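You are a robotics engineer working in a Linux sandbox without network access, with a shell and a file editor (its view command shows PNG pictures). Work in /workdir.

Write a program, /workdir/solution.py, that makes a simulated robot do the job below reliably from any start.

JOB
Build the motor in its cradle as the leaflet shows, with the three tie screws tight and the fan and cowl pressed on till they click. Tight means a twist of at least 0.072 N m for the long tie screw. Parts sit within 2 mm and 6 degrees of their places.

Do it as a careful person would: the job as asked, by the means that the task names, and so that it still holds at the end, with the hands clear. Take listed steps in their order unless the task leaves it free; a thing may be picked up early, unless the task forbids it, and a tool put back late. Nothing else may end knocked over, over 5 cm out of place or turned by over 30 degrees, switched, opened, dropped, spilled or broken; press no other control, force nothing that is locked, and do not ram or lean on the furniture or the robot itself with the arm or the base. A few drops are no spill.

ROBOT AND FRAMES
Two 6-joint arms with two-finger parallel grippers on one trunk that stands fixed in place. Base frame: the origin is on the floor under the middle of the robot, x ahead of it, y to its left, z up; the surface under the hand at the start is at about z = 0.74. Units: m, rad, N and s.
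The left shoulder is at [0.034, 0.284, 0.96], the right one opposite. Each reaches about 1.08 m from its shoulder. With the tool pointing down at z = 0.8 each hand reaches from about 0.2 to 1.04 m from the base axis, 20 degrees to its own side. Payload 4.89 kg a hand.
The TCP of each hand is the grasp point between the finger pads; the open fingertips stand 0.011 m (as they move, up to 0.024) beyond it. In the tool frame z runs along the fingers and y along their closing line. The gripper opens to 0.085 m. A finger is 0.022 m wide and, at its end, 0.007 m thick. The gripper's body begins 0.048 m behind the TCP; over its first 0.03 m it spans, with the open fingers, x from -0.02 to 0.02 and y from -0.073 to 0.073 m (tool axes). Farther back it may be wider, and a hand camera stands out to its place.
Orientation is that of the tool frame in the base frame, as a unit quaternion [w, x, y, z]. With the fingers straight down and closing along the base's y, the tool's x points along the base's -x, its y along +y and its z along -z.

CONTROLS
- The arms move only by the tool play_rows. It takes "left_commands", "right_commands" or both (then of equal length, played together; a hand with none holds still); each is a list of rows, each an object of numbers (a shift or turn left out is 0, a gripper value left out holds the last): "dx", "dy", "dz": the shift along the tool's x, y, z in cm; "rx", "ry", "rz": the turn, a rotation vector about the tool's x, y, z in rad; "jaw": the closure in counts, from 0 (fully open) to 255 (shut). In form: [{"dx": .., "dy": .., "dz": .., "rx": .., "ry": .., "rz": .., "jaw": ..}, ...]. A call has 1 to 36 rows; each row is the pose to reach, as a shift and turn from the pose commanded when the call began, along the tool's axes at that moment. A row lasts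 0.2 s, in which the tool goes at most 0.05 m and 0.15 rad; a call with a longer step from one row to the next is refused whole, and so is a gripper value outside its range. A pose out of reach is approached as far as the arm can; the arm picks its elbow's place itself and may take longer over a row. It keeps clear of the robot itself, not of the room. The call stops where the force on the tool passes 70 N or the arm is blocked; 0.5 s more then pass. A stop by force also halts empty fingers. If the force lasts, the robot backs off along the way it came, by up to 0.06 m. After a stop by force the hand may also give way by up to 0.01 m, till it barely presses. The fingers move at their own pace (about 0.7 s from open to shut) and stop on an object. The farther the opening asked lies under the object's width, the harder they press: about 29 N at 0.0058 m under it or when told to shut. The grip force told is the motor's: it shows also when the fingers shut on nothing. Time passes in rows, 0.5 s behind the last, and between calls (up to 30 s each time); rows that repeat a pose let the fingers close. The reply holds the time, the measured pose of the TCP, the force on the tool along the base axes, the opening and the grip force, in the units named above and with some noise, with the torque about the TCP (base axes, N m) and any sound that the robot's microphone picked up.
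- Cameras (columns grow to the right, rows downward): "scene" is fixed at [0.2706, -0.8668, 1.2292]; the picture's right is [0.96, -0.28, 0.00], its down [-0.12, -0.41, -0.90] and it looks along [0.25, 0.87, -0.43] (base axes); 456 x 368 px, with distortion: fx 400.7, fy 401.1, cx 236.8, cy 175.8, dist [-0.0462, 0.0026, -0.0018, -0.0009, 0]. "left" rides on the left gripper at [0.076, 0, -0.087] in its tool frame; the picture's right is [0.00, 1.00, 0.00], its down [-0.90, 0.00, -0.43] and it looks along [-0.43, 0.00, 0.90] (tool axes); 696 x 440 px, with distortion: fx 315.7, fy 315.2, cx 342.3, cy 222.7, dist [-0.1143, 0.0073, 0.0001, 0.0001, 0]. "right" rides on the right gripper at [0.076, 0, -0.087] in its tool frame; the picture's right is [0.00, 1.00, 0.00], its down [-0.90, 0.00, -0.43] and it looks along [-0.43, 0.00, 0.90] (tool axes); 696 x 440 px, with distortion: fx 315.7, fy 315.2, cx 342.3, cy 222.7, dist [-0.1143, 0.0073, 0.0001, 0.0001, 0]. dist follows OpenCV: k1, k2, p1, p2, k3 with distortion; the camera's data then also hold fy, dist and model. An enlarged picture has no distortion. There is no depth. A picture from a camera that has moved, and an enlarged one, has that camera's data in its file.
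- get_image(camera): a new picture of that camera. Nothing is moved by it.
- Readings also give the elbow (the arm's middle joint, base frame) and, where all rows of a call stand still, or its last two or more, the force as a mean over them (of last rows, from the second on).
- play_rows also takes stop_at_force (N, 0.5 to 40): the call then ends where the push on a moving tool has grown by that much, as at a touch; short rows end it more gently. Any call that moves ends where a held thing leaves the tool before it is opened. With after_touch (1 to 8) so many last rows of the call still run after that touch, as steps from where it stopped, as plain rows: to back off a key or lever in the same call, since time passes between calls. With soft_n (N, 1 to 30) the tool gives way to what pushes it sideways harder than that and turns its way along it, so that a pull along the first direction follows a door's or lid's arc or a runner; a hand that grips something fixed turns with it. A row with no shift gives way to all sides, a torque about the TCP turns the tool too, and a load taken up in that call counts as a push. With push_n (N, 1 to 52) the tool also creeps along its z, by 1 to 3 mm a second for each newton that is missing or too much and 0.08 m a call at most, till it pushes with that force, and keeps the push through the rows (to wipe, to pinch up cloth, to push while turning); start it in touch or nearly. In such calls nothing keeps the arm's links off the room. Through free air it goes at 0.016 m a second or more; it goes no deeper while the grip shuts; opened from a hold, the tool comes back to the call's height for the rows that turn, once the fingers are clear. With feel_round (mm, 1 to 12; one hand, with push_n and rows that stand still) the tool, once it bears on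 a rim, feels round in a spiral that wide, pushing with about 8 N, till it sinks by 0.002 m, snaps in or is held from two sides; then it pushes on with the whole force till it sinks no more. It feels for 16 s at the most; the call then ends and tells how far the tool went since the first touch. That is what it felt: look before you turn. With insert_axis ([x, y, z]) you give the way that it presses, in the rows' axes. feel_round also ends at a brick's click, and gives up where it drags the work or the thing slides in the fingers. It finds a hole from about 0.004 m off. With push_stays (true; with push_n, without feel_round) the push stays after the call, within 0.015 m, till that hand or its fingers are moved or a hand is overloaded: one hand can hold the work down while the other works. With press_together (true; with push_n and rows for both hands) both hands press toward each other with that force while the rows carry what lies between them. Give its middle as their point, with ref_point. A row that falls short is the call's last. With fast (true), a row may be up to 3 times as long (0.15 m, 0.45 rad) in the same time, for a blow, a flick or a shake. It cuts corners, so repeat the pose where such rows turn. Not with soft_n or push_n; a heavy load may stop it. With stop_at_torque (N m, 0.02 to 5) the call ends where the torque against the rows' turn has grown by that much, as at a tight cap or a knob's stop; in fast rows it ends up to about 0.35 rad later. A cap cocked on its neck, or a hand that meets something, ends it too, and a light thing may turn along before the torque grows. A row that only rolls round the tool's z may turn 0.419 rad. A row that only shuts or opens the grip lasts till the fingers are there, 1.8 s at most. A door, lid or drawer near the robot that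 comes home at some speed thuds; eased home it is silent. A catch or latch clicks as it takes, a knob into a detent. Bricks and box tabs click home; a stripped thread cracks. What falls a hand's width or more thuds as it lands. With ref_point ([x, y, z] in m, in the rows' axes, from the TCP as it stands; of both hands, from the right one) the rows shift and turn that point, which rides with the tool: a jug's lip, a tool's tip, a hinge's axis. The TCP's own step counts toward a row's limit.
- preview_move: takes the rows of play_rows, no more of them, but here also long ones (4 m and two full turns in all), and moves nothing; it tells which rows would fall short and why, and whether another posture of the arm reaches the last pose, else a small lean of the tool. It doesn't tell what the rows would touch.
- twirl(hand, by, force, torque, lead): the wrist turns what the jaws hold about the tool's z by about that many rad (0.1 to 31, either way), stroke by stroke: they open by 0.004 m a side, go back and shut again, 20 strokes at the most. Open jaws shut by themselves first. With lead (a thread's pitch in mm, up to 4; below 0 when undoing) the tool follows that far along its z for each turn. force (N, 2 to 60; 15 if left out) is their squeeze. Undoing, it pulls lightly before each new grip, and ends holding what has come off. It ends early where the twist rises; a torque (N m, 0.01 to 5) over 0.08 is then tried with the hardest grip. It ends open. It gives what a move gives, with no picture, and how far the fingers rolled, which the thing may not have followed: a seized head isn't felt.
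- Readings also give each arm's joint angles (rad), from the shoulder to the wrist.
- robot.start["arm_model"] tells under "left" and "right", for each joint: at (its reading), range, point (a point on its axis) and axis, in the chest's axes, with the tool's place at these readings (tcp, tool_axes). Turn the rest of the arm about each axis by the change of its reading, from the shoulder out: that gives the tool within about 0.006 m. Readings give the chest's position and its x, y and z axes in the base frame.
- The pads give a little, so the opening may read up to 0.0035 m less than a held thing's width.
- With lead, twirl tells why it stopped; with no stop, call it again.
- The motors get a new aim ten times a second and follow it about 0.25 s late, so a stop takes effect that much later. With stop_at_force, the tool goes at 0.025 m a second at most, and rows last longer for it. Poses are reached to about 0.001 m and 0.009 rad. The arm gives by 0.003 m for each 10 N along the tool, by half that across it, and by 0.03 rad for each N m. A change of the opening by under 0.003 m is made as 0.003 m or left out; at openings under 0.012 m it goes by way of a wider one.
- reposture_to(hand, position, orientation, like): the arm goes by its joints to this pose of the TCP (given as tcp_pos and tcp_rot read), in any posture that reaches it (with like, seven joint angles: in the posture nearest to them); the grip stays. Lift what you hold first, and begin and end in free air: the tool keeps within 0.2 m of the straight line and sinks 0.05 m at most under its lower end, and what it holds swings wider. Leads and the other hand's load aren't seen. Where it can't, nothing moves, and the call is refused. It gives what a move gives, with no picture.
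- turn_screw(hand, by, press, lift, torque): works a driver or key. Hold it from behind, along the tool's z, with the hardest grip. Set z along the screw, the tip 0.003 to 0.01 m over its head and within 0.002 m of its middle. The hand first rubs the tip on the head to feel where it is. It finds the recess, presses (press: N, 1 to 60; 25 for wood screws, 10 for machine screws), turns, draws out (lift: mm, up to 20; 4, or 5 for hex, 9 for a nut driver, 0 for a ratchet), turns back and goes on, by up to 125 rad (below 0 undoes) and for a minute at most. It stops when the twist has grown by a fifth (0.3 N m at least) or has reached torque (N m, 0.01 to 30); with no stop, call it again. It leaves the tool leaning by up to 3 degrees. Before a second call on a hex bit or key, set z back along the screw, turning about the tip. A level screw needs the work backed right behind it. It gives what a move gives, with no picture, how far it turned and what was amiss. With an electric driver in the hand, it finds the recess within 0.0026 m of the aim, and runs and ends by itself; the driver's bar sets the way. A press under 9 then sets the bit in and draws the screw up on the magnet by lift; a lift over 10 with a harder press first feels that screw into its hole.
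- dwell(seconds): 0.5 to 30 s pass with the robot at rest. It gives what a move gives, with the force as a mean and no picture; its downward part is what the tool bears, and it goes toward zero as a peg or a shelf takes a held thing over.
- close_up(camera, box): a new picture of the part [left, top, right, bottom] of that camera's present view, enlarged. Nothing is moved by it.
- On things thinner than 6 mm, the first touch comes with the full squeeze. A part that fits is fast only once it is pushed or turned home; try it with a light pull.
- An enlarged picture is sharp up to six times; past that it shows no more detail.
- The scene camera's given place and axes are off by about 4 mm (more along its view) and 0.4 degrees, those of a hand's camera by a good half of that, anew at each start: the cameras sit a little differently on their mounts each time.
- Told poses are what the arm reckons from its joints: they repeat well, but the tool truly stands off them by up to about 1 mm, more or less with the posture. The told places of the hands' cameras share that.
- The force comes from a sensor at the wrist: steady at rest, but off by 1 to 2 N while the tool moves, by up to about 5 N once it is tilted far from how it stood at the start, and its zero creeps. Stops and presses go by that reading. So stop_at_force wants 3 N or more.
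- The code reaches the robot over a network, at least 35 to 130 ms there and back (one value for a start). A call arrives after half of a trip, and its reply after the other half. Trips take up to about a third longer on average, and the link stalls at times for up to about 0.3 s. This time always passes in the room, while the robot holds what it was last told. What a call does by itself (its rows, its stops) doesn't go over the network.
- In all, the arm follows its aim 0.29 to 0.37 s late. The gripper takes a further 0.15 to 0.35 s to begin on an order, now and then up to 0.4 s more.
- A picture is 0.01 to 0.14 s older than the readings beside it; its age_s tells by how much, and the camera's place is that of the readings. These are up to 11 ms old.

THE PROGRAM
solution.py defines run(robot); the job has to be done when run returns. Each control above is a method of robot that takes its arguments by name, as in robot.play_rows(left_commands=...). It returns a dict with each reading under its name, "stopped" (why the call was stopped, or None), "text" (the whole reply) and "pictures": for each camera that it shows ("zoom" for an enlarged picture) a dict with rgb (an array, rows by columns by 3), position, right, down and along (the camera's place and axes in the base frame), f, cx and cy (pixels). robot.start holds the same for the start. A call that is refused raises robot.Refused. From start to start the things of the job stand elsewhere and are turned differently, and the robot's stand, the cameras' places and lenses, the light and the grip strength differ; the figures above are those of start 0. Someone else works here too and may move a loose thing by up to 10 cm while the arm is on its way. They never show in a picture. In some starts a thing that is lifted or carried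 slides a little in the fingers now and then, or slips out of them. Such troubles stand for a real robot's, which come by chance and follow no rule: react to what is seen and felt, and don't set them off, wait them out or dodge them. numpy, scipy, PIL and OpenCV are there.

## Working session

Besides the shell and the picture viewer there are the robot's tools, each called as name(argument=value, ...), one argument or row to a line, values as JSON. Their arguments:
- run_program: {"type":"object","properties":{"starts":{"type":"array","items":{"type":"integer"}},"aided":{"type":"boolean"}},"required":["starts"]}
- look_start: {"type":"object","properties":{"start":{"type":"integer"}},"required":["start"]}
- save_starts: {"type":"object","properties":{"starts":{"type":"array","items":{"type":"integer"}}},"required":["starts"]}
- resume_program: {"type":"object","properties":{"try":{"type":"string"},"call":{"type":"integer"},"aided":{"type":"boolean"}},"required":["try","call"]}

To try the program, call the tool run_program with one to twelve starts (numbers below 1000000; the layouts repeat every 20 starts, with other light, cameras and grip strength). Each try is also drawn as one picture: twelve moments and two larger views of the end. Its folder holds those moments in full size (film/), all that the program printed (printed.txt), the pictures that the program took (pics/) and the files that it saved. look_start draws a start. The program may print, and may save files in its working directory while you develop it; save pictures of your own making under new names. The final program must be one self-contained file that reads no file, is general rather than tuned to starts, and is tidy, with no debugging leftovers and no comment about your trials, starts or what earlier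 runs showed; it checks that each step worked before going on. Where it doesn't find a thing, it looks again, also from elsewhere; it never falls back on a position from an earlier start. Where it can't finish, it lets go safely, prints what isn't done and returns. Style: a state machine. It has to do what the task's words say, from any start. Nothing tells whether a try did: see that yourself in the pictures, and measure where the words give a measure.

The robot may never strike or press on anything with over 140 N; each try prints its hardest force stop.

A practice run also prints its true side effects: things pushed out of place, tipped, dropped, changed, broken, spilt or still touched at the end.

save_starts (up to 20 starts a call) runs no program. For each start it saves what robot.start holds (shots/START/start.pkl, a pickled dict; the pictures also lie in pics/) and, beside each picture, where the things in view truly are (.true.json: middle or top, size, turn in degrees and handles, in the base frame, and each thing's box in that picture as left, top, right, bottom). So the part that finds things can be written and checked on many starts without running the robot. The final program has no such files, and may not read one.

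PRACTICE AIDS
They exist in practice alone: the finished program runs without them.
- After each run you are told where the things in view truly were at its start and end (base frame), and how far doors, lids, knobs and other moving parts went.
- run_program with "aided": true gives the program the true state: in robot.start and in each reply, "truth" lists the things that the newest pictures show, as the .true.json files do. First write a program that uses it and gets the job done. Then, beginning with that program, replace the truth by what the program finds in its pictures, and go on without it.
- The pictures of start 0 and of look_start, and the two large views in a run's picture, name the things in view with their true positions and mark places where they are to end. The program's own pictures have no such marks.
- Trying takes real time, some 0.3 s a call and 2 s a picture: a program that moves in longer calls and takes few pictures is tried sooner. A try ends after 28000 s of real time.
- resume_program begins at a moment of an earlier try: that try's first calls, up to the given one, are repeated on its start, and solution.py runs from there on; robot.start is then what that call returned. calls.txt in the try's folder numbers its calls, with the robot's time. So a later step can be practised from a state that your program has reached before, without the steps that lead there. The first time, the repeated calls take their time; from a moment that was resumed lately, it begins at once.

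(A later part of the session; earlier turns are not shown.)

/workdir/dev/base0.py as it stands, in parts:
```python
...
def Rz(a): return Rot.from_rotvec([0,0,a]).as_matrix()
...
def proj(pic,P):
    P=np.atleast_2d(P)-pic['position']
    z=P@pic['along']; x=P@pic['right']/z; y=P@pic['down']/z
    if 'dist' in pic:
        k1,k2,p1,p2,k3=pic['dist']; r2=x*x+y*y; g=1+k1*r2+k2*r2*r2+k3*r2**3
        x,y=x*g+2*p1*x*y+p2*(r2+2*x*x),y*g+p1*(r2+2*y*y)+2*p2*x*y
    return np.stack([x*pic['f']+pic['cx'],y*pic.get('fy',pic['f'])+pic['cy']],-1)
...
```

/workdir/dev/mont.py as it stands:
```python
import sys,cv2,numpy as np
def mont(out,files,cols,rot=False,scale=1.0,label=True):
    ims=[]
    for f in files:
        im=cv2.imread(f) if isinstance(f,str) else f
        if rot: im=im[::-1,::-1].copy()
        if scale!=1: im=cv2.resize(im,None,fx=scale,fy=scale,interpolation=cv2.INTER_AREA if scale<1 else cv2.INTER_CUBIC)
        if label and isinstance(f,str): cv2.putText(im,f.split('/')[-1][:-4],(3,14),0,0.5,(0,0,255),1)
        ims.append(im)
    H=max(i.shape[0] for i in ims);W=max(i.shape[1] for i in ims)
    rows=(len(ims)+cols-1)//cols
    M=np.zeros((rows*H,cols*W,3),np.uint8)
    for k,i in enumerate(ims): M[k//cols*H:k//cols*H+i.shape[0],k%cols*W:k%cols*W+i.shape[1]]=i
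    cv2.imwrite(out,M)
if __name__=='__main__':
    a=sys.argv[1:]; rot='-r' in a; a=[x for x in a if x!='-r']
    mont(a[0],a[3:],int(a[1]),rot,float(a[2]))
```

run_program(
  starts=[0],
  aided=true,
)

```text
start 0: the program ran to its end; ended at 212 s after 155 calls; force stops 0; side effects: none; picture: runs/008_start0/film.png
truly, at the start (base frame, m): round motor flange middle [0.356, 0.097, 0.752], turned -95.0 degrees; small sealed bearing middle [0.336, 0.321, 0.744], turned -122.0 degrees; small sealed bearing middle [0.413, 0.394, 0.744], turned -104.0 degrees; finned motor stator middle [0.567, 0.148, 0.773], turned -80.0 degrees; motor rotor middle [0.495, 0.315, 0.81], turned -90.0 degrees; motor end shield middle [0.358, -0.033, 0.759], turned -105.0 degrees; rubber shaft seal middle [0.423, -0.266, 0.744], turned -88.0 degrees; long tie screw middle [0.525, -0.127, 0.776], turned -90.0 degrees; long tie screw middle [0.525, -0.165, 0.776], turned -90.0 degrees; long tie screw middle [0.525, -0.203, 0.776], turned -90.0 degrees; cooling fan middle [0.38, -0.164, 0.746], turned -120.0 degrees; fan cowl middle [0.363, -0.362, 0.76], turned -114.0 degrees; cross screwdriver middle [0.518, -0.295, 0.845], turned 102.0 degrees; masking tape middle [0.805, -0.335, 0.752], turned -84.0 degrees; marker pen middle [0.805, -0.505, 0.749], turned -25.0 degrees; leaflet middle [0.784, 0.003, 0.873], turned -85.0 degrees
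truly, at the end (base frame, m): round motor flange middle [0.356, 0.097, 0.752], turned -95.0 degrees; small sealed bearing middle [0.336, 0.321, 0.744], turned -122.0 degrees; small sealed bearing middle [0.413, 0.394, 0.744], turned -104.0 degrees; finned motor stator middle [0.567, 0.148, 0.773], turned -80.0 degrees; motor rotor middle [0.495, 0.315, 0.81], turned -90.0 degrees; motor end shield middle [0.358, -0.033, 0.759], turned -105.0 degrees; rubber shaft seal middle [0.423, -0.266, 0.744], turned -88.0 degrees; long tie screw middle [0.525, -0.127, 0.776], turned -90.0 degrees; long tie screw middle [0.525, -0.165, 0.776], turned -90.0 degrees; long tie screw middle [0.525, -0.203, 0.776], turned -90.0 degrees; cooling fan middle [0.38, -0.164, 0.746], turned -120.0 degrees; fan cowl middle [0.363, -0.362, 0.76], turned -114.0 degrees; cross screwdriver middle [0.518, -0.295, 0.845], turned 102.0 degrees; ear defenders middle [0.805, 0.475, 0.781], turned -75.0 degrees
cradle_7 [0.451 0.028 0.885] [-0.009  0.033  0.064]
shield_2 [ 0.337 -0.152  0.879] [-0.     0.     0.028]
screws_2 [ 0.381 -0.204  0.901] [0.006 0.002 0.118]
driver_1 [ 0.352 -0.266  0.988] [ 0.001 -0.     0.042]
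driver_2 [ 0.489 -0.461  0.988] [-0.131  0.186  0.062]
```

```bash
cd /workdir; cat > dev/rect.py <<'EOF'
import sys; sys.path.insert(0,'/workdir/dev')
from base0 import *
from mont import mont
def load(f): return pickle.load(open(f,'rb'))
def rect(pic,o,ex,ey,xr,yr,s=8,tick=5):
    xs=np.arange(xr[0],xr[1],1/s); ys=np.arange(yr[1],yr[0],-1/s)
    X,Y=np.meshgrid(xs,ys); P=np.array(o)+(X.ravel()[:,None]*ex+Y.ravel()[:,None]*ey)/1000
    uv=proj(pic,P).reshape(*X.shape,2).astype(np.float32)
    im=cv2.remap(pic['rgb'][:,:,::-1].copy(),uv[...,0],uv[...,1],cv2.INTER_CUBIC)
    ov=im.copy()
    for x in range(int(np.ceil(xr[0]/tick))*tick,int(xr[1])+1,tick):
        u=int(round((x-xr[0])*s)); cv2.line(ov,(u,0),(u,im.shape[0]),(0,0,255) if x%10==0 else (255,0,0),1)
    for y in range(int(np.ceil(yr[0]/tick))*tick,int(yr[1])+1,tick):
        v=int(round((yr[1]-y)*s)); cv2.line(ov,(0,v),(im.shape[1],v),(0,0,255) if y%10==0 else (255,0,0),1)
    im=cv2.addWeighted(im,0.75,ov,0.25,0)
    for x in range(int(np.ceil(xr[0]/10))*10,int(xr[1])+1,10): cv2.putText(im,str(x),(int((x-xr[0])*s)-8,im.shape[0]-3),0,0.4,(0,0,200),1)
    for y in range(int(np.ceil(yr[0]/10))*10,int(yr[1])+1,10): cv2.putText(im,str(y),(2,int((yr[1]-y)*s)+4),0,0.4,(0,0,200),1)
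    return im
def side(pic,c,xr,yr,s=8):
    d=np.array(c)-pic['position']; d[2]=0; d/=np.linalg.norm(d); ex=np.cross(d,[0,0,1])
    return rect(pic,c,ex,np.array([0,0,1.]),xr,yr,s)
def top(pic,c,r,s=8,yaw=0):
    return rect(pic,c,Rz(yaw)[:,0],Rz(yaw)[:,1],(-r,r),(-r,r),s)
EOF
python3 -c "
import sys; sys.path.insert(0,'dev')
from rect import *
D='runs/008_start0/'
ims=[side(load(D+'cradle_6.pkl'),[0.445,0.035,0.74],(-60,60),(-25,60),6),side(load(D+'flange_2.pkl'),[0.356,0.097,0.74],(-50,50),(-22,50),7),
side(load(D+'shield_2.pkl'),[0.358,-0.033,0.74],(-50,50),(-20,55),7),side(load(D+'rotor_2.pkl'),[0.495,0.315,0.74],(-30,30),(30,140),6),
top(load(D+'cradle_0.pkl'),[0.445,0.035,0.772],55,6),top(load(D+'shield_0.pkl'),[0.358,-0.033,0.767],48,7,np.radians(-15))]
mont('v/a.png',ims,3)
"
```

```text
(no output)
```

View /workdir/v/a.png

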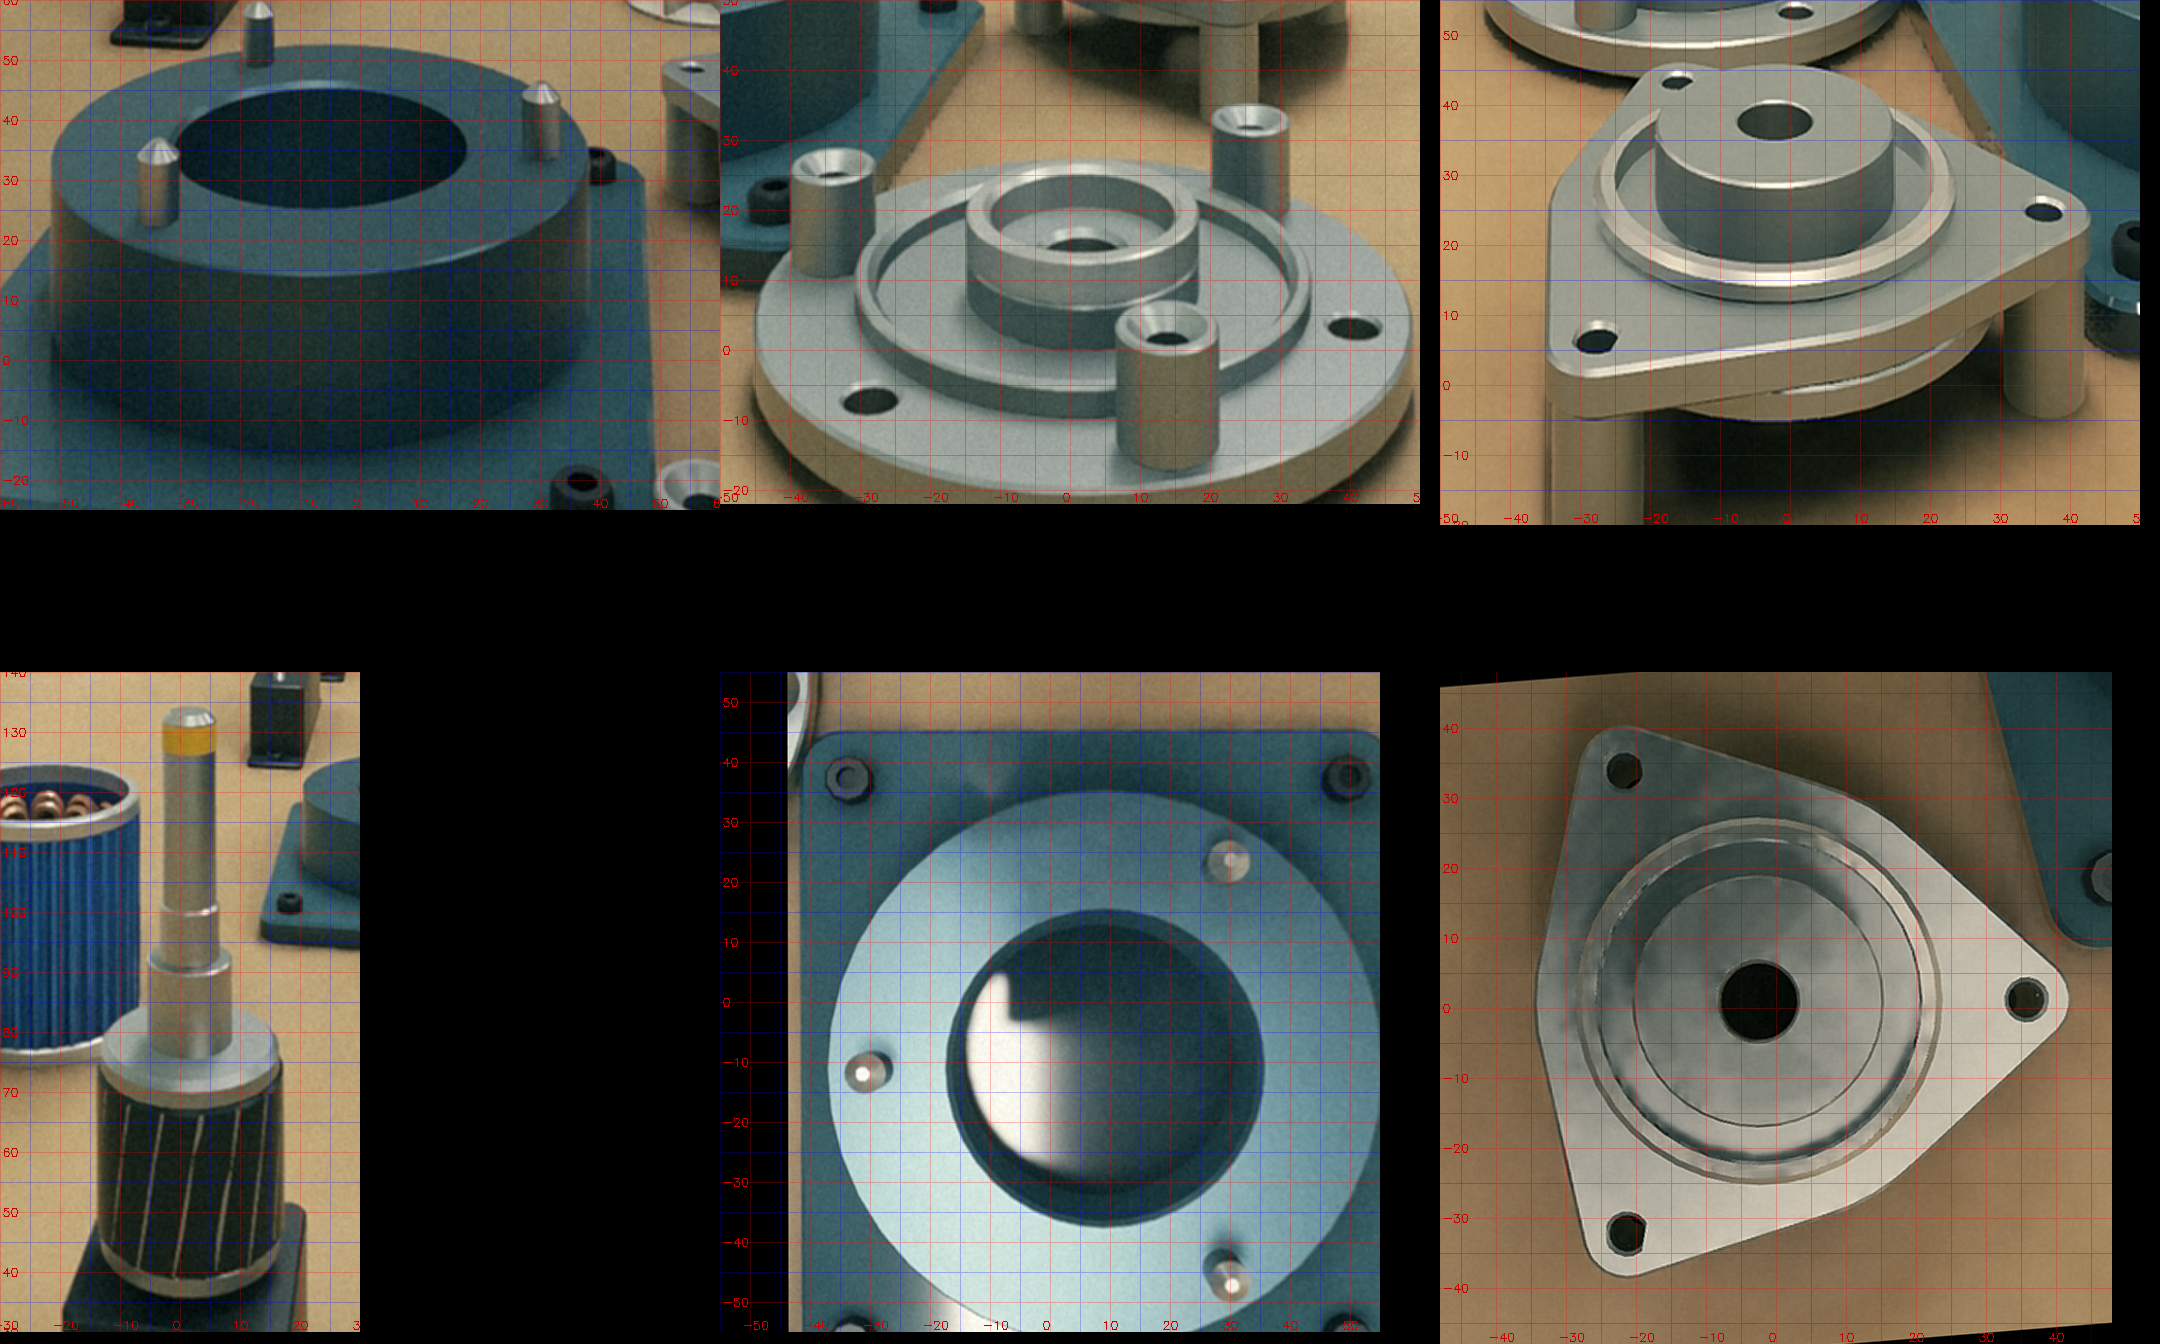

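```bash
mkdir -p /workdir/src; cd /workdir; cat > src/a_head.py <<'EOF'
"""Builds the small motor in its cradle as the leaflet shows.

The hand cameras find every part by fitting its edges.  A state machine takes
the parts in the leaflet's order; each step looks again before it grips, checks
the part in the fingers, sets it by feel and checks the result in a picture.
"""
import cv2
import numpy as np
from scipy.spatial.transform import Rotation

MM = 1e-3
DEG = np.pi / 180
UP = np.array([0.0, 0.0, 1.0])
DOWN = np.diag([-1.0, 1.0, -1.0])             # tool axes with the fingers straight down


# ------------------------------------------------------------------ geometry

def turn(vector):
    return Rotation.from_rotvec(vector).as_matrix()


def turn_vector(matrix):
    return Rotation.from_matrix(matrix).as_rotvec()


def yawed(angle):
    return turn(UP * angle)


def wrap(angle, period=2 * np.pi):
    return (angle + period / 2) % period - period / 2


def unit(vector):
    return vector / np.maximum(np.linalg.norm(vector, axis=-1, keepdims=True), 1e-12)


def norm(vector):
    return float(np.linalg.norm(vector))


class Pose:
    """A place p and axes R."""

    def __init__(self, p=(0, 0, 0), R=None):
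        self.p = np.array(p, float)
        self.R = np.eye(3) if R is None else np.array(R, float)

    def __mul__(self, other):
        return Pose(self.at(other.p), self.R @ other.R)

    def inverse(self):
        return Pose(-self.R.T @ self.p, self.R.T)

    def at(self, points):
        return np.asarray(points, float) @ self.R.T + self.p

    def local(self, points):
        return (np.asarray(points, float) - self.p) @ self.R

    def moved(self, shift):
        return Pose(self.p + shift, self.R)

    def raised(self, height):
        return self.moved(UP * height)

    @property
    def yaw(self):
        return float(np.arctan2(self.R[1, 0], self.R[0, 0]))

    @property
    def tilt(self):
        return float(np.arccos(np.clip(self.R[2, 2], -1, 1)))

EOF
cat > src/c_vision.py <<'EOF'

# -------------------------------------------------------------------- vision

class View:
    """An undistorted picture with its camera's pose and its brightness slopes."""

    def __init__(self, picture, mount=None):
        rgb = np.ascontiguousarray(picture["rgb"])
        self.f, self.cx, self.cy = picture["f"], picture["cx"], picture["cy"]
        axes = np.column_stack([picture["right"], picture["down"], picture["along"]])
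        self.told = Pose(picture["position"], Rotation.from_matrix(axes).as_matrix())
        self.camera = self.told * mount if mount else self.told
        self.image = cv2.GaussianBlur(rgb.astype(np.float32), (0, 0), 1.1)
        self.size = np.array(rgb.shape[1::-1])
        self.dx = cv2.Sobel(self.image, cv2.CV_32F, 1, 0, scale=1 / 8)
        self.dy = cv2.Sobel(self.image, cv2.CV_32F, 0, 1, scale=1 / 8)
        self.grain = max(0.35, float(np.percentile(np.linalg.norm(self.dx, axis=2), 30)) * 1.3)

    def project(self, points):
        local = self.camera.local(points)
        depth = np.maximum(local[..., 2:], 1e-3)
        return local[..., :2] / depth * self.f + [self.cx, self.cy]

    def inside(self, uv, margin=3):
        return np.all((uv >= margin) & (uv < self.size - margin), axis=-1)

    def scale(self, point):
        """Pixels to the metre at a point."""
        return self.f / max(self.camera.local(point)[2], 0.02)

    @staticmethod
    def read(image, uv):
        uv = np.asarray(uv, np.float32)
        flat = uv.reshape(-1, 2)
        padded = np.pad(flat, ((0, -len(flat) % 1024), (0, 0))).reshape(-1, 1024, 2)
        values = cv2.remap(image, padded, None, cv2.INTER_LINEAR, borderMode=cv2.BORDER_REPLICATE)
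        return values.reshape(-1, *image.shape[2:])[:len(flat)].reshape(*uv.shape[:-1], *image.shape[2:])

    def slopes(self, uv, normal):
        """The slopes of the colours across and along an edge, in units of the grain."""
        dx, dy = self.read(self.dx, uv), self.read(self.dy, uv)
        nx, ny = normal[..., :1], normal[..., 1:]
        return (dx * nx + dy * ny) / self.grain, (dy * nx - dx * ny) / self.grain


class Outline:
    """The edge points of a shape that a view shows, with their normals in the picture."""

    def __init__(self, view, shape, pose, blockers=(), spacing=5):
        eye = view.camera.p
        points, tangents, self.tags = shape.edges(pose.local(eye), spacing / view.scale(pose.at(shape.middle)))
        world = pose.at(points)
        uv = view.project(world)
        along = view.project(world + tangents @ pose.R.T * 1e-4) - uv
        keep = view.inside(uv) & ~shape.hides(points, pose.local(eye))
        for other, place in blockers:
            keep &= ~other.hides(place.local(world), place.local(eye))
        along = unit(along[keep])
        self.points, self.uv, self.tags = points[keep], uv[keep], self.tags[keep]
        self.normal = np.column_stack([-along[:, 1], along[:, 0]])


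def edge_worth(across, along):
    """Between 0 and 1: how much the slopes look like an edge of the wanted direction."""
    across, along = np.sum(across ** 2, axis=-1), np.sum(along ** 2, axis=-1)
    return np.maximum(across - 3 * along, 0) / (across + along + 12)


def nearest_edges(view, uv, normal, reach):
    """For each point the offset of the best edge within reach along its normal, and its weight."""
    steps = np.arange(-np.ceil(reach) - 1, np.ceil(reach) + 1.5, 0.5 if reach < 5 else 1.0)
    tangent = np.column_stack([normal[:, 1], -normal[:, 0]])
    line = uv[:, None] + steps[:, None] * normal[:, None]
    band = line[None] + np.array([-1.5, 0, 1.5])[:, None, None, None] * tangent[None, :, None]
    across, along = (slope.mean(0) for slope in view.slopes(band, normal[None, :, None]))
    strength, worth = np.linalg.norm(across, axis=-1), edge_worth(across, along)
    before, here, after = strength[:, :-2], strength[:, 1:-1], strength[:, 2:]
    merit = (here > before) * (here >= after) * worth[:, 1:-1] * here ** 0.3
    merit *= np.exp(-(steps[1:-1] / reach) ** 2 * 1.5)
    rows, best = np.arange(len(uv)), merit.argmax(1)
    before, here, after = before[rows, best], here[rows, best], after[rows, best]
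    between = 0.5 * (after - before) / np.maximum(2 * here - before - after, 1e-6)
    offset = steps[1:-1][best] + np.clip(between, -0.5, 0.5) * (steps[1] - steps[0])
    return offset, worth[rows, best + 1] * (merit[rows, best] > 0)


def edge_equations(view, outline, pose, reach):
    """Weighted equations of the edge offsets, in shifts and turns of the thing and of the camera."""
    world = pose.at(outline.points)
    offset, weight = nearest_edges(view, view.project(world), outline.normal, reach)
    local = view.camera.local(world)
    gain = np.column_stack([outline.normal, -np.sum(outline.normal * local[:, :2], 1) / local[:, 2]])
    metres = local[:, 2] / view.f
    outward = gain @ view.camera.R.T
    thing = np.hstack([outward, np.cross(world - pose.p, outward)])
    camera = -np.hstack([gain, np.cross(local, gain)])
    weight = weight / (1 + (offset / max(0.4 * reach, 0.8)) ** 2) ** 2
    return thing, camera, offset * metres, weight

EOF
cat > src/b_shape.py <<'EOF'

# -------------------------------------------------------------------- shapes

class Shape:
    """The edges and solids of a thing, given in mm about its axis, z up from its foot."""

    def __init__(self, name, radius, height):
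        self.name, self.radius, self.height = name, radius * MM, height * MM
        self.middle = UP * self.height / 2
        self.rings, self.lines, self.walls, self.tubes, self.boxes = [], [], [], [], []

    @staticmethod
    def spots(at):
        """The axis itself, or the places (distance, first angle, count) evenly round it."""
        if at is None:
            return [(0.0, 0.0)]
        distance, first, count = at
        angles = first * DEG + np.arange(count) * 2 * np.pi / count
        return list(zip(distance * np.cos(angles), distance * np.sin(angles)))

    def ring(self, *radius_heights, at=None, arc=(0, 360)):
        for radius, z in radius_heights:
            for x, y in self.spots(at):
                phase = np.arctan2(y, x)
                self.rings.append((x * MM, y * MM, radius * MM, z * MM, phase + arc[0] * DEG, phase + arc[1] * DEG))
        return self

    def line(self, *corners, count=1):
        """A chain of straight edges, repeated count times round the axis."""
        for k in range(count):
            chain = np.array(corners, float) * MM @ yawed(2 * np.pi * k / count).T
            self.lines += zip(chain[:-1], chain[1:])
        return self

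    def tube(self, inner, outer, foot, top, at=None, wall=True):
        """A solid that hides what is behind it; with wall, its contour is an edge."""
        for x, y in self.spots(at):
            self.tubes.append(np.array([x, y, inner, outer, foot, top]) * MM)
            if wall:
                self.wall((outer, foot), (outer, top), at=(np.hypot(x, y), np.arctan2(y, x) / DEG, 1))
        return self

    def wall(self, lower, upper, at=None):
        for x, y in self.spots(at):
            self.walls.append(np.array([x, y, *lower, *upper]) * MM)
        return self

    def box(self, low, high, count=1):
        for k in range(count):
            self.boxes.append((np.array(low) * MM, np.array(high) * MM, yawed(2 * np.pi * k / count)))
        return self

    def edges(self, eye, spacing):
        """Points along all edges as seen from eye, their directions and their edges' numbers."""
        points, tangents = [], []
        for x, y, radius, z, first, last in self.rings:
            count = max(4, int((last - first) * radius / spacing))
            angles = first + (np.arange(count) + 0.5) / count * (last - first)
            cos, sin, level = np.cos(angles), np.sin(angles), np.zeros(count)
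            points.append(np.column_stack([x + radius * cos, y + radius * sin, z + level]))
            tangents.append(np.column_stack([-sin, cos, level]))
        lines = list(self.lines)
        for x, y, r0, z0, r1, z1 in self.walls:
            away = np.hypot(eye[0] - x, eye[1] - y)
            graze = (r0 + (eye[2] - z0) * (r1 - r0) / (z1 - z0)) / max(away, 1e-6)
            for side in (-1, 1) if abs(graze) < 0.8 else ():
                angle = np.arctan2(eye[1] - y, eye[0] - x) + side * np.arccos(graze)
                cos, sin = np.cos(angle), np.sin(angle)
                lines.append((np.array([x + r0 * cos, y + r0 * sin, z0]), np.array([x + r1 * cos, y + r1 * sin, z1])))
        for start, end in lines:
            seen = norm(np.cross(end - start, unit(start - eye)))
            count = max(1, int(seen / spacing))
            points.append(start + np.outer((np.arange(count) + 0.5) / count, end - start))
            tangents.append(np.tile(unit(end - start), (count, 1)))
        tags = np.repeat(np.arange(len(points)), [len(p) for p in points])
        return np.vstack(points), np.vstack(tangents), tags

    def hides(self, points, eye, skin=0.35 * MM):
        """Which points have one of the solids between themselves and the eye."""
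        ray = unit(eye - points) + 1e-9
        flat = np.sum(ray[:, :2] ** 2, 1)
        hidden = np.zeros(len(points), bool)

        def within(offset, radius):
            middle = -np.sum(offset * ray[:, :2], 1) / flat
            half = np.sqrt(np.maximum(middle ** 2 - (np.sum(offset ** 2, 1) - radius ** 2) / flat, 0))
            return middle - half, middle + half

        for x, y, inner, outer, foot, top in self.tubes:
            low, high = (foot + skin - points[:, 2]) / ray[:, 2], (top - skin - points[:, 2]) / ray[:, 2]
            enter, leave = within(points[:, :2] - [x, y], outer - skin)
            enter = np.maximum(np.maximum(enter, np.minimum(low, high)), 0)
            leave = np.minimum(leave, np.maximum(low, high))
            depth = np.maximum(leave - enter, 0)
            if inner:
                first, last = within(points[:, :2] - [x, y], inner + skin)
                depth -= np.maximum(np.minimum(leave, last) - np.maximum(enter, first), 0)
            hidden |= depth > skin
        for low, high, axes in self.boxes:
            start, way = points @ axes, ray @ axes + 1e-9
            a, b = (low + skin - start) / way, (high - skin - start) / way
            hidden |= np.maximum(a, b).min(1) - np.maximum(np.minimum(a, b).max(1), 0) > skin
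        return hidden

EOF
cat > dev/geo.py <<'EOF'
import sys,pickle,json,glob,os
sys.path.insert(0,'/workdir/dev')
from mont import mont
for _f in sorted(glob.glob('/workdir/src/[a-c]*.py')): exec(compile(open(_f).read(),_f,'exec'))
np.set_printoptions(precision=2,suppress=True,linewidth=200)
def load(f):
    if f.endswith('.pkl'): return pickle.load(open(f,'rb'))
    d=json.load(open(f[:-4]+'.json')); d['rgb']=cv2.imread(f)[:,:,::-1]; return d
def draw(view,items,blockers=(),crop=False,s=1):
    im=np.clip(view.image,0,255).astype(np.uint8)[:,:,::-1].copy()
    if s!=1: im=cv2.resize(im,None,fx=s,fy=s,interpolation=cv2.INTER_CUBIC)
    allp=[]
    for sh,po in items:
        o=Outline(view,sh,po,[b for b in list(items)+list(blockers) if b[1] is not po],spacing=7)
        for u,v in o.uv: cv2.circle(im,(int(round((u+.5)*s-.5)),int(round((v+.5)*s-.5))),1 if s>1 else 0,(0,0,255),-1)
        allp.append(o.uv)
    if crop:
        a=np.vstack(allp)*s; lo=np.maximum(a.min(0)-15,0).astype(int); hi=(a.max(0)+15).astype(int); im=im[lo[1]:hi[1],lo[0]:hi[0]].copy()
    return im
def heat(views,poses,shape,rr,zz,at=None,step=0.1):
    """mean edge strength of the ring (r,z), per view"""
    rs=np.arange(*rr,step); zs=np.arange(*zz,step); ang=np.linspace(0,2*np.pi,72,endpoint=False); out=[]
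    for v,po in zip(views,poses):
        H=np.zeros((len(zs),len(rs)))
        for i,z in enumerate(zs):
          for x,y in Shape.spots(at):
            P=np.stack([x+rs[:,None]*np.cos(ang),y+rs[:,None]*np.sin(ang),np.full((len(rs),72),z)],-1)*MM
            T=np.stack([-np.sin(ang),np.cos(ang),0*ang],-1)*1e-4
            uv=v.project(po.at(P)); al=unit(v.project(po.at(P+T))-uv); n=np.stack([-al[...,1],al[...,0]],-1)
            a,b=v.slopes(uv,n); H[i]+=(np.log1p(np.linalg.norm(a,axis=-1))*edge_worth(a,b)).mean(1)
        out.append(H)
    return rs,zs,out
def bundle(views,shape,pose,mount=None,free_mount=False,free_rings=False,reaches=(20,12,8,5,3,3,2,2),fixz=True,perview=0.0,blockers=(),verbose=True):
    """development only: thing pose, optional mount, per-view camera shifts and ring sizes"""
    mount=mount or Pose(); shifts=np.zeros((len(views),6)); r0=[tuple(r) for r in shape.rings]
    groups={}
    for i,r in enumerate(shape.rings): groups.setdefault((round(np.hypot(r[0],r[1])/MM,1),r[2],r[3]),[]).append(i)
    G=list(groups.values()); gi={i:k for k,g in enumerate(G) for i in g}; dG=np.zeros((len(G),3))
    n0=12+6*len(views); N=n0+3*len(G)
    for it,reach in enumerate(reaches):
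        A=np.zeros((N,N)); b=np.zeros(N); st=[]; gw=np.zeros(len(G)); gn=np.zeros(len(G))
        for k,v in enumerate(views):
            v.camera=v.told*mount*Pose(shifts[k,:3],turn(shifts[k,3:]))
            o=Outline(v,shape,pose,blockers,spacing=3); th,ca,off,w=edge_equations(v,o,pose,reach)
            J=np.zeros((len(off),N)); J[:,:6]=th; J[:,6:12]=ca; J[:,12+6*k:18+6*k]=ca
            out=th[:,:3]@pose.R
            for i,r in enumerate(shape.rings):
                m=o.tags==i; g=n0+3*gi[i]; gw[gi[i]]+=w[m].sum(); gn[gi[i]]+=m.sum()
                J[m,g]=np.sum(unit(o.points[m,:2]-r[:2])*out[m,:2],1); J[m,g+1]=out[m,2]; J[m,g+2]=out[m,:2]@unit(np.array(r[:2]))
            W=w/(0.15*MM)**2/5; A+=J.T@(J*W[:,None]); b+=J.T@(off*W); st.append((np.sqrt(np.sum(w*off**2)/w.sum())/MM,w.mean()))
        sig=np.r_[1,1,1e-7 if fixz else 1,1e-6,1e-6,0.1 if any(r[0] for r in shape.rings) or shape.lines else 1e-6,[3e-3]*3+[5e-3]*3 if free_mount else [1e-8]*6,np.tile([perview+1e-8]*3+[perview*2+1e-8]*3,len(views)),np.full(3*len(G),1e-3 if free_rings and reach<=8 else 1e-8)]
        A+=np.diag(1/sig**2); b[12:n0]-=shifts.ravel()/sig[12:n0]**2
        d=np.linalg.solve(A,b)
        pose=Pose(pose.p+d[:3],turn(d[3:6])@pose.R); mount=mount*Pose(d[6:9],turn(d[9:12])); shifts+=d[12:n0].reshape(-1,6); dG+=d[n0:].reshape(-1,3)
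        for i,r in enumerate(r0):
            g=dG[gi[i]]; u=unit(np.array(r[:2]))
            shape.rings[i]=(r[0]+u[0]*g[2],r[1]+u[1]*g[2],r[2]+g[0],r[3]+g[1],r[4],r[5])
    for k,v in enumerate(views): v.camera=v.told*mount*Pose(shifts[k,:3],turn(shifts[k,3:]))
    if verbose:
        print(shape.name,'pose',pose.p*1000,round(pose.yaw/DEG,2),'mount',mount.p*1000,turn_vector(mount.R)*1000,'rms/w',np.array(st).T.round(2).tolist())
        if perview: print('  shifts',(shifts*1000).round(1).tolist())
        if free_rings:
            for k,g in enumerate(G): r=shape.rings[g[0]]; print('   ring at %.2f r %.2f z %.2f (%+.2f %+.2f) w %.2f n %d'%(np.hypot(r[0],r[1])/MM,r[2]/MM,r[3]/MM,dG[k,0]/MM,dG[k,1]/MM,gw[k]/max(gn[k],1),gn[k]))
    return pose,mount
EOF
cat > dev/t1.py <<'EOF'
from geo import *
D='/workdir/runs/008_start0/'
V=[View(load(D+'cradle_%d.pkl'%k)) for k in range(8)]
S=Shape('cradle',55,44).ring((44.5,34),(25.5,34)).tube(25.5,44.5,6,34).tube(0,3,34,42,at=(38,60,3))
pose,m=bundle(V,S,Pose([0.455,0.025,0.74]),free_mount=True,free_rings=True,reaches=(25,20,15,12,8,8,5,5,3,3,2))
print(V[0].grain)
mont('/workdir/v/a.png',[draw(v,[(S,pose)],crop=True) for v in V],4)
EOF
cd dev; python3 t1.py
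```

```text
cradle pose [455.12  25.99 740.  ] -0.0 mount [2.52 0.82 1.04] [ 0.16 -4.83  3.31] rms/w [[0.08, 0.08, 0.19, 0.09, 0.17, 0.1, 0.1, 0.1], [0.75, 0.6, 0.34, 0.66, 0.32, 0.57, 0.48, 0.62]]
   ring at 0.00 r 45.64 z 33.32 (+1.14 -0.68) w 0.56 n 2378
   ring at 0.00 r 26.21 z 33.76 (+0.71 -0.24) w 0.61 n 1416
0.7796319723129272
```

View /workdir/v/a.png

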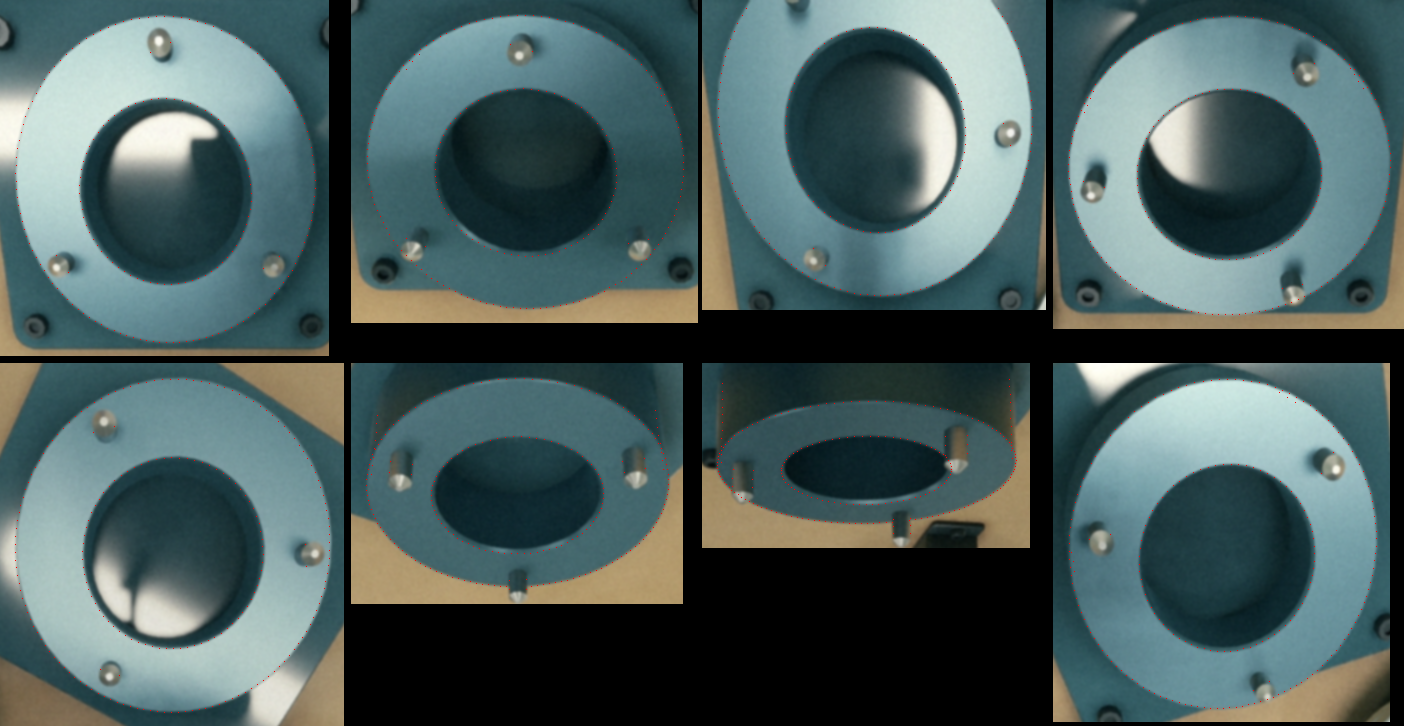

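```bash
cd /workdir/dev; cat > t2.py <<'EOF'
from geo import *
D='/workdir/runs/008_start0/'; D5='/workdir/runs/005_start0/'
ML=Pose(np.array([2.52,0.82,1.04])*MM,turn(np.array([0.16,-4.83,3.31])*MM))
def vs(n,extra=True): return [View(load(D+n+'_%d.pkl'%k)) for k in range(3)]+([View(load(D5+n+'_'+k+'.pkl')) for k in('top','obl')] if extra else [])
def show(V,pose,S,rr,zz,at=None,s=10,step=0.2):
    rs,zs,H=heat(V,[pose]*len(V),S,rr,zz,at,step)
    H=np.mean(H,0); H=H/H.max()
    im=cv2.applyColorMap((H[::-1]*255).astype(np.uint8),cv2.COLORMAP_INFERNO); im=cv2.resize(im,None,fx=s*step,fy=s*step,interpolation=cv2.INTER_CUBIC)
    for r in range(int(np.ceil(rr[0]/5))*5,int(rr[1]),5): cv2.putText(im,str(r),(int((r-rr[0])*s),im.shape[0]-3),0,0.4,(255,255,255),1)
    for z in range(int(np.ceil(zz[0]/5))*5,int(zz[1]),5): cv2.putText(im,str(z),(0,int((zz[1]-z)*s)),0,0.4,(255,255,255),1)
    from scipy.ndimage import maximum_filter
    pk=np.argwhere((H==maximum_filter(H,7))&(H>0.4)); pk=sorted(pk.tolist(),key=lambda q:-H[q[0],q[1]])[:22]
    print('  peaks',at,sorted((round(float(rs[j]),1),round(float(zs[i]),1),round(float(H[i,j]),2)) for i,j in pk))
    return im
if __name__=='__main__':
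    ims=[];ov=[]
    V=vs('flange'); S=Shape('flange',46,24).ring((46,7),(32,10),(16.5,20),(13.2,20)).ring((6.3,24),at=(38,0,3)).ring((3.8,7),at=(38,60,3)).tube(0,46,0,7).tube(13.2,16.5,7,20).tube(0,6.3,7,24,at=(38,0,3))
    pose,_=bundle(V,S,Pose([0.356,0.098,0.74],yawed(-5*DEG)),ML,free_rings=True,perview=0.0005,reaches=(15,12,8,8,5,5,3,3,2))
    ims+=[show(V,pose,S,(3,48),(-2,26)),show(V,pose,S,(1,9),(4,28),(38,0,3)),show(V,pose,S,(1,9),(-2,12),(38,60,3))]; ov.append(draw(V[1],[(S,pose)],crop=True))
    V=vs('bearing'); S=Shape('bearing',13,8).ring((12.7,8),(11,8),(7.3,8),(5.2,8),(13,0.3)).tube(5,13,0,8)
    pose,_=bundle(V,S,Pose([0.413,0.395,0.74]),ML,free_rings=True,perview=0.0005,reaches=(15,12,8,8,5,5,3,3,2)); ims+=[show(V,pose,S,(3,16),(-2,11))]
    V=vs('stator'); S=Shape('stator',29,66).ring((29,66),(26,66),(29,62),(29,0)).tube(26,29,0,66)
    pose,_=bundle(V,S,Pose([0.567,0.149,0.74]),ML,free_rings=True,perview=0.0005,reaches=(15,12,8,8,5,5,3,3,2)); ims+=[show(V,pose,S,(12,32),(40,69))]; ov.append(draw(V[2],[(S,pose)],crop=True))
    V=vs('rotor'); S=Shape('rotor',15.5,130).ring((15.3,71),(7,87),(4.5,127),(3,130)).tube(0,15.3,35,71).tube(0,7,71,87).tube(0,5,87,95).tube(0,4.5,95,128)
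    pose,_=bundle(V,S,Pose([0.495,0.316,0.745]),ML,free_rings=True,perview=0.0005,reaches=(15,12,8,8,5,5,3,3,2)); ims+=[show(V,pose,S,(1,18),(30,133),s=5)]; ov.append(draw(V[2],[(S,pose)],crop=True))
    mont('/workdir/v/a.png',ims[:1]+ims[4:]+ov,3)
EOF
python3 t2.py
```

```text
flange pose [355.87  97.87 740.  ] -5.07 mount [2.52 0.82 1.04] [ 0.16 -4.83  3.31] rms/w [[0.07, 0.08, 0.1, 0.07, 0.12], [0.57, 0.52, 0.37, 0.75, 0.39]]
  shifts [[-0.1, 0.3, 0.1, -0.4, -0.2, -0.2], [-0.0, -0.2, -0.8, 0.6, 0.0, 0.4], [0.2, -0.6, -0.5, 0.1, 0.1, 0.1], [-0.4, 0.3, -0.4, -0.5, 0.3, 0.1], [-0.5, -0.2, 0.3, 1.7, -0.2, 0.0]]
   ring at 0.00 r 45.69 z 8.53 (-0.31 +1.53) w 0.68 n 1759
   ring at 0.00 r 32.18 z 9.57 (+0.18 -0.43) w 0.47 n 1228
   ring at 0.00 r 16.14 z 20.58 (-0.36 +0.58) w 0.51 n 686
   ring at 0.00 r 13.01 z 19.97 (-0.19 -0.03) w 0.42 n 551
   ring at 38.02 r 5.90 z 22.65 (-0.40 -1.35) w 0.35 n 409
   ring at 38.24 r 3.82 z 8.36 (+0.02 +1.36) w 0.39 n 455
  peaks None [(5.6, 9.2, 0.65), (5.6, 14.0, 0.95), (6.4, 15.4, 0.89), (13.0, 20.0, 0.87), (13.2, 14.8, 0.72), (14.0, 19.6, 0.8), (14.0, 21.2, 0.85), (16.2, 20.6, 0.93), (16.6, 15.0, 0.67), (16.8, 9.8, 0.63), (29.0, 14.6, 0.62), (29.2, 9.2, 0.88), (29.4, 11.4, 0.88), (30.4, 12.8, 0.93), (30.6, 10.6, 0.87), (31.0, 8.6, 0.84), (31.2, 7.4, 0.84), (31.8, 12.4, 0.78), (32.2, 9.6, 0.71), (45.6, 8.6, 1.0), (46.6, 3.6, 0.71), (47.2, 0.8, 0.66)]
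  peaks (38, 0, 3) [(2.6, 21.0, 0.84), (4.8, 23.2, 1.0), (5.2, 27.4, 0.44), (5.4, 18.2, 0.46), (5.8, 22.8, 0.93), (6.2, 9.4, 0.43), (6.4, 12.8, 0.44), (6.4, 16.2, 0.43), (6.6, 19.4, 0.41)]
  peaks (38, 60, 3) [(3.6, 8.6, 1.0)]
bearing pose [412.79 394.74 740.  ] 0.0 mount [2.52 0.82 1.04] [ 0.16 -4.83  3.31] rms/w [[0.02, 0.02, 0.03, 0.03, 0.1], [0.74, 0.76, 0.65, 0.76, 0.13]]
  shifts [[-0.2, 0.2, 0.2, -0.3, -0.2, -0.0], [0.0, 0.2, -0.2, -0.2, 0.0, -0.0], [0.1, 0.2, -0.5, -0.5, 0.1, 0.0], [-0.2, 0.2, 0.1, -0.2, -0.1, -0.0], [-0.0, -0.3, 0.3, 0.3, -0.0, 0.0]]
   ring at 0.00 r 12.51 z 8.03 (-0.19 +0.03) w 0.74 n 1014
   ring at 0.00 r 10.92 z 8.05 (-0.08 +0.05) w 0.73 n 882
   ring at 0.00 r 7.18 z 8.04 (-0.12 +0.04) w 0.73 n 581
   ring at 0.00 r 5.28 z 7.43 (+0.08 -0.57) w 0.12 n 393
   ring at 0.00 r 12.94 z 0.44 (-0.06 +0.14) w 0.42 n 459
  peaks None [(5.6, 4.0, 0.6), (5.6, 8.2, 0.99), (5.6, 9.8, 0.68), (5.8, -0.0, 0.63), (7.2, 8.2, 0.99), (7.2, 10.6, 0.64), (7.4, 0.2, 0.53), (7.4, 2.0, 0.57), (7.4, 4.6, 0.63), (7.6, -1.4, 0.54), (10.8, 10.6, 0.64), (11.0, 8.2, 1.0), (11.2, 2.2, 0.54), (11.4, -1.6, 0.6), (12.4, 8.2, 0.91), (12.4, 10.4, 0.64), (13.0, 0.4, 0.68)]
stator pose [567.14 148.43 740.  ] 0.0 mount [2.52 0.82 1.04] [ 0.16 -4.83  3.31] rms/w [[0.07, 0.05, 0.05, 0.08, 0.06], [0.54, 0.7, 0.74, 0.58, 0.69]]
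  shifts [[-0.1, 0.3, 0.3, -0.3, -0.1, -0.0], [-0.0, -0.1, 0.1, -0.4, -0.2, -0.2], [0.1, -0.2, -0.7, -1.3, 0.1, 0.1], [-0.3, 0.5, -0.3, -0.4, -0.3, -0.1], [0.0, 0.1, -0.2, -0.0, -0.5, -0.8]]
   ring at 0.00 r 28.81 z 64.69 (-0.19 -1.31) w 0.40 n 884
   ring at 0.00 r 25.85 z 65.46 (-0.15 -0.54) w 0.86 n 1113
   ring at 0.00 r 28.96 z 60.94 (-0.04 -1.06) w 0.71 n 374
   ring at 0.00 r 29.00 z -0.18 (-0.00 -0.18) w 0.59 n 324
  peaks None [(15.8, 60.6, 0.47), (16.0, 46.2, 0.47), (16.0, 59.6, 0.46), (16.4, 55.4, 0.46), (16.6, 50.6, 0.46), (17.0, 45.0, 0.48), (17.0, 47.4, 0.48), (18.4, 54.4, 0.46), (25.8, 65.4, 1.0), (26.4, 59.8, 0.71), (27.2, 54.4, 0.49), (27.6, 51.2, 0.5), (27.6, 52.2, 0.5), (28.0, 48.4, 0.49), (28.0, 68.4, 0.5), (28.6, 44.6, 0.51), (28.8, 42.6, 0.49), (28.8, 64.8, 0.77), (29.0, 40.0, 0.48), (29.2, 61.4, 0.67), (29.4, 58.8, 0.49), (29.6, 56.6, 0.47)]
rotor pose [495.19 315.79 745.  ] -0.0 mount [2.52 0.82 1.04] [ 0.16 -4.83  3.31] rms/w [[0.13, 0.11, 0.1, 0.17, 0.13], [0.38, 0.45, 0.44, 0.33, 0.42]]
  shifts [[-0.1, 0.1, 0.5, -0.6, -0.3, -0.1], [0.0, -0.1, 0.1, -0.1, 0.1, 0.1], [0.3, 0.0, -0.3, 0.0, 0.3, 0.1], [-0.1, 0.0, -0.5, 0.6, -0.6, -0.2], [0.0, -0.2, -0.0, 0.1, -0.1, -0.3]]
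   ring at 0.00 r 14.61 z 71.69 (-0.69 +0.69) w 0.36 n 416
   ring at 0.00 r 6.76 z 88.43 (-0.24 +1.43) w 0.32 n 178
   ring at 0.00 r 4.47 z 128.32 (-0.03 +1.32) w 0.49 n 140
   ring at 0.00 r 3.15 z 129.68 (+0.15 -0.32) w 0.53 n 96
  peaks None [(3.2, 129.8, 1.0), (3.4, 123.0, 0.77), (3.4, 127.0, 0.81), (4.4, 98.6, 0.67), (4.4, 128.2, 0.91), (4.6, 123.8, 0.72), (4.8, 89.4, 0.66), (5.2, 97.6, 0.64), (13.4, 81.8, 0.62), (13.6, 75.6, 0.94), (13.6, 79.0, 0.65), (14.4, 71.6, 0.94), (14.4, 73.8, 1.0), (14.8, 65.2, 0.64), (15.0, 60.6, 0.67), (15.2, 56.0, 0.68), (15.2, 58.4, 0.68), (15.6, 43.6, 0.79), (15.6, 46.4, 0.79), (15.6, 50.0, 0.63), (16.0, 40.4, 0.64), (16.2, 39.0, 0.63)]
```

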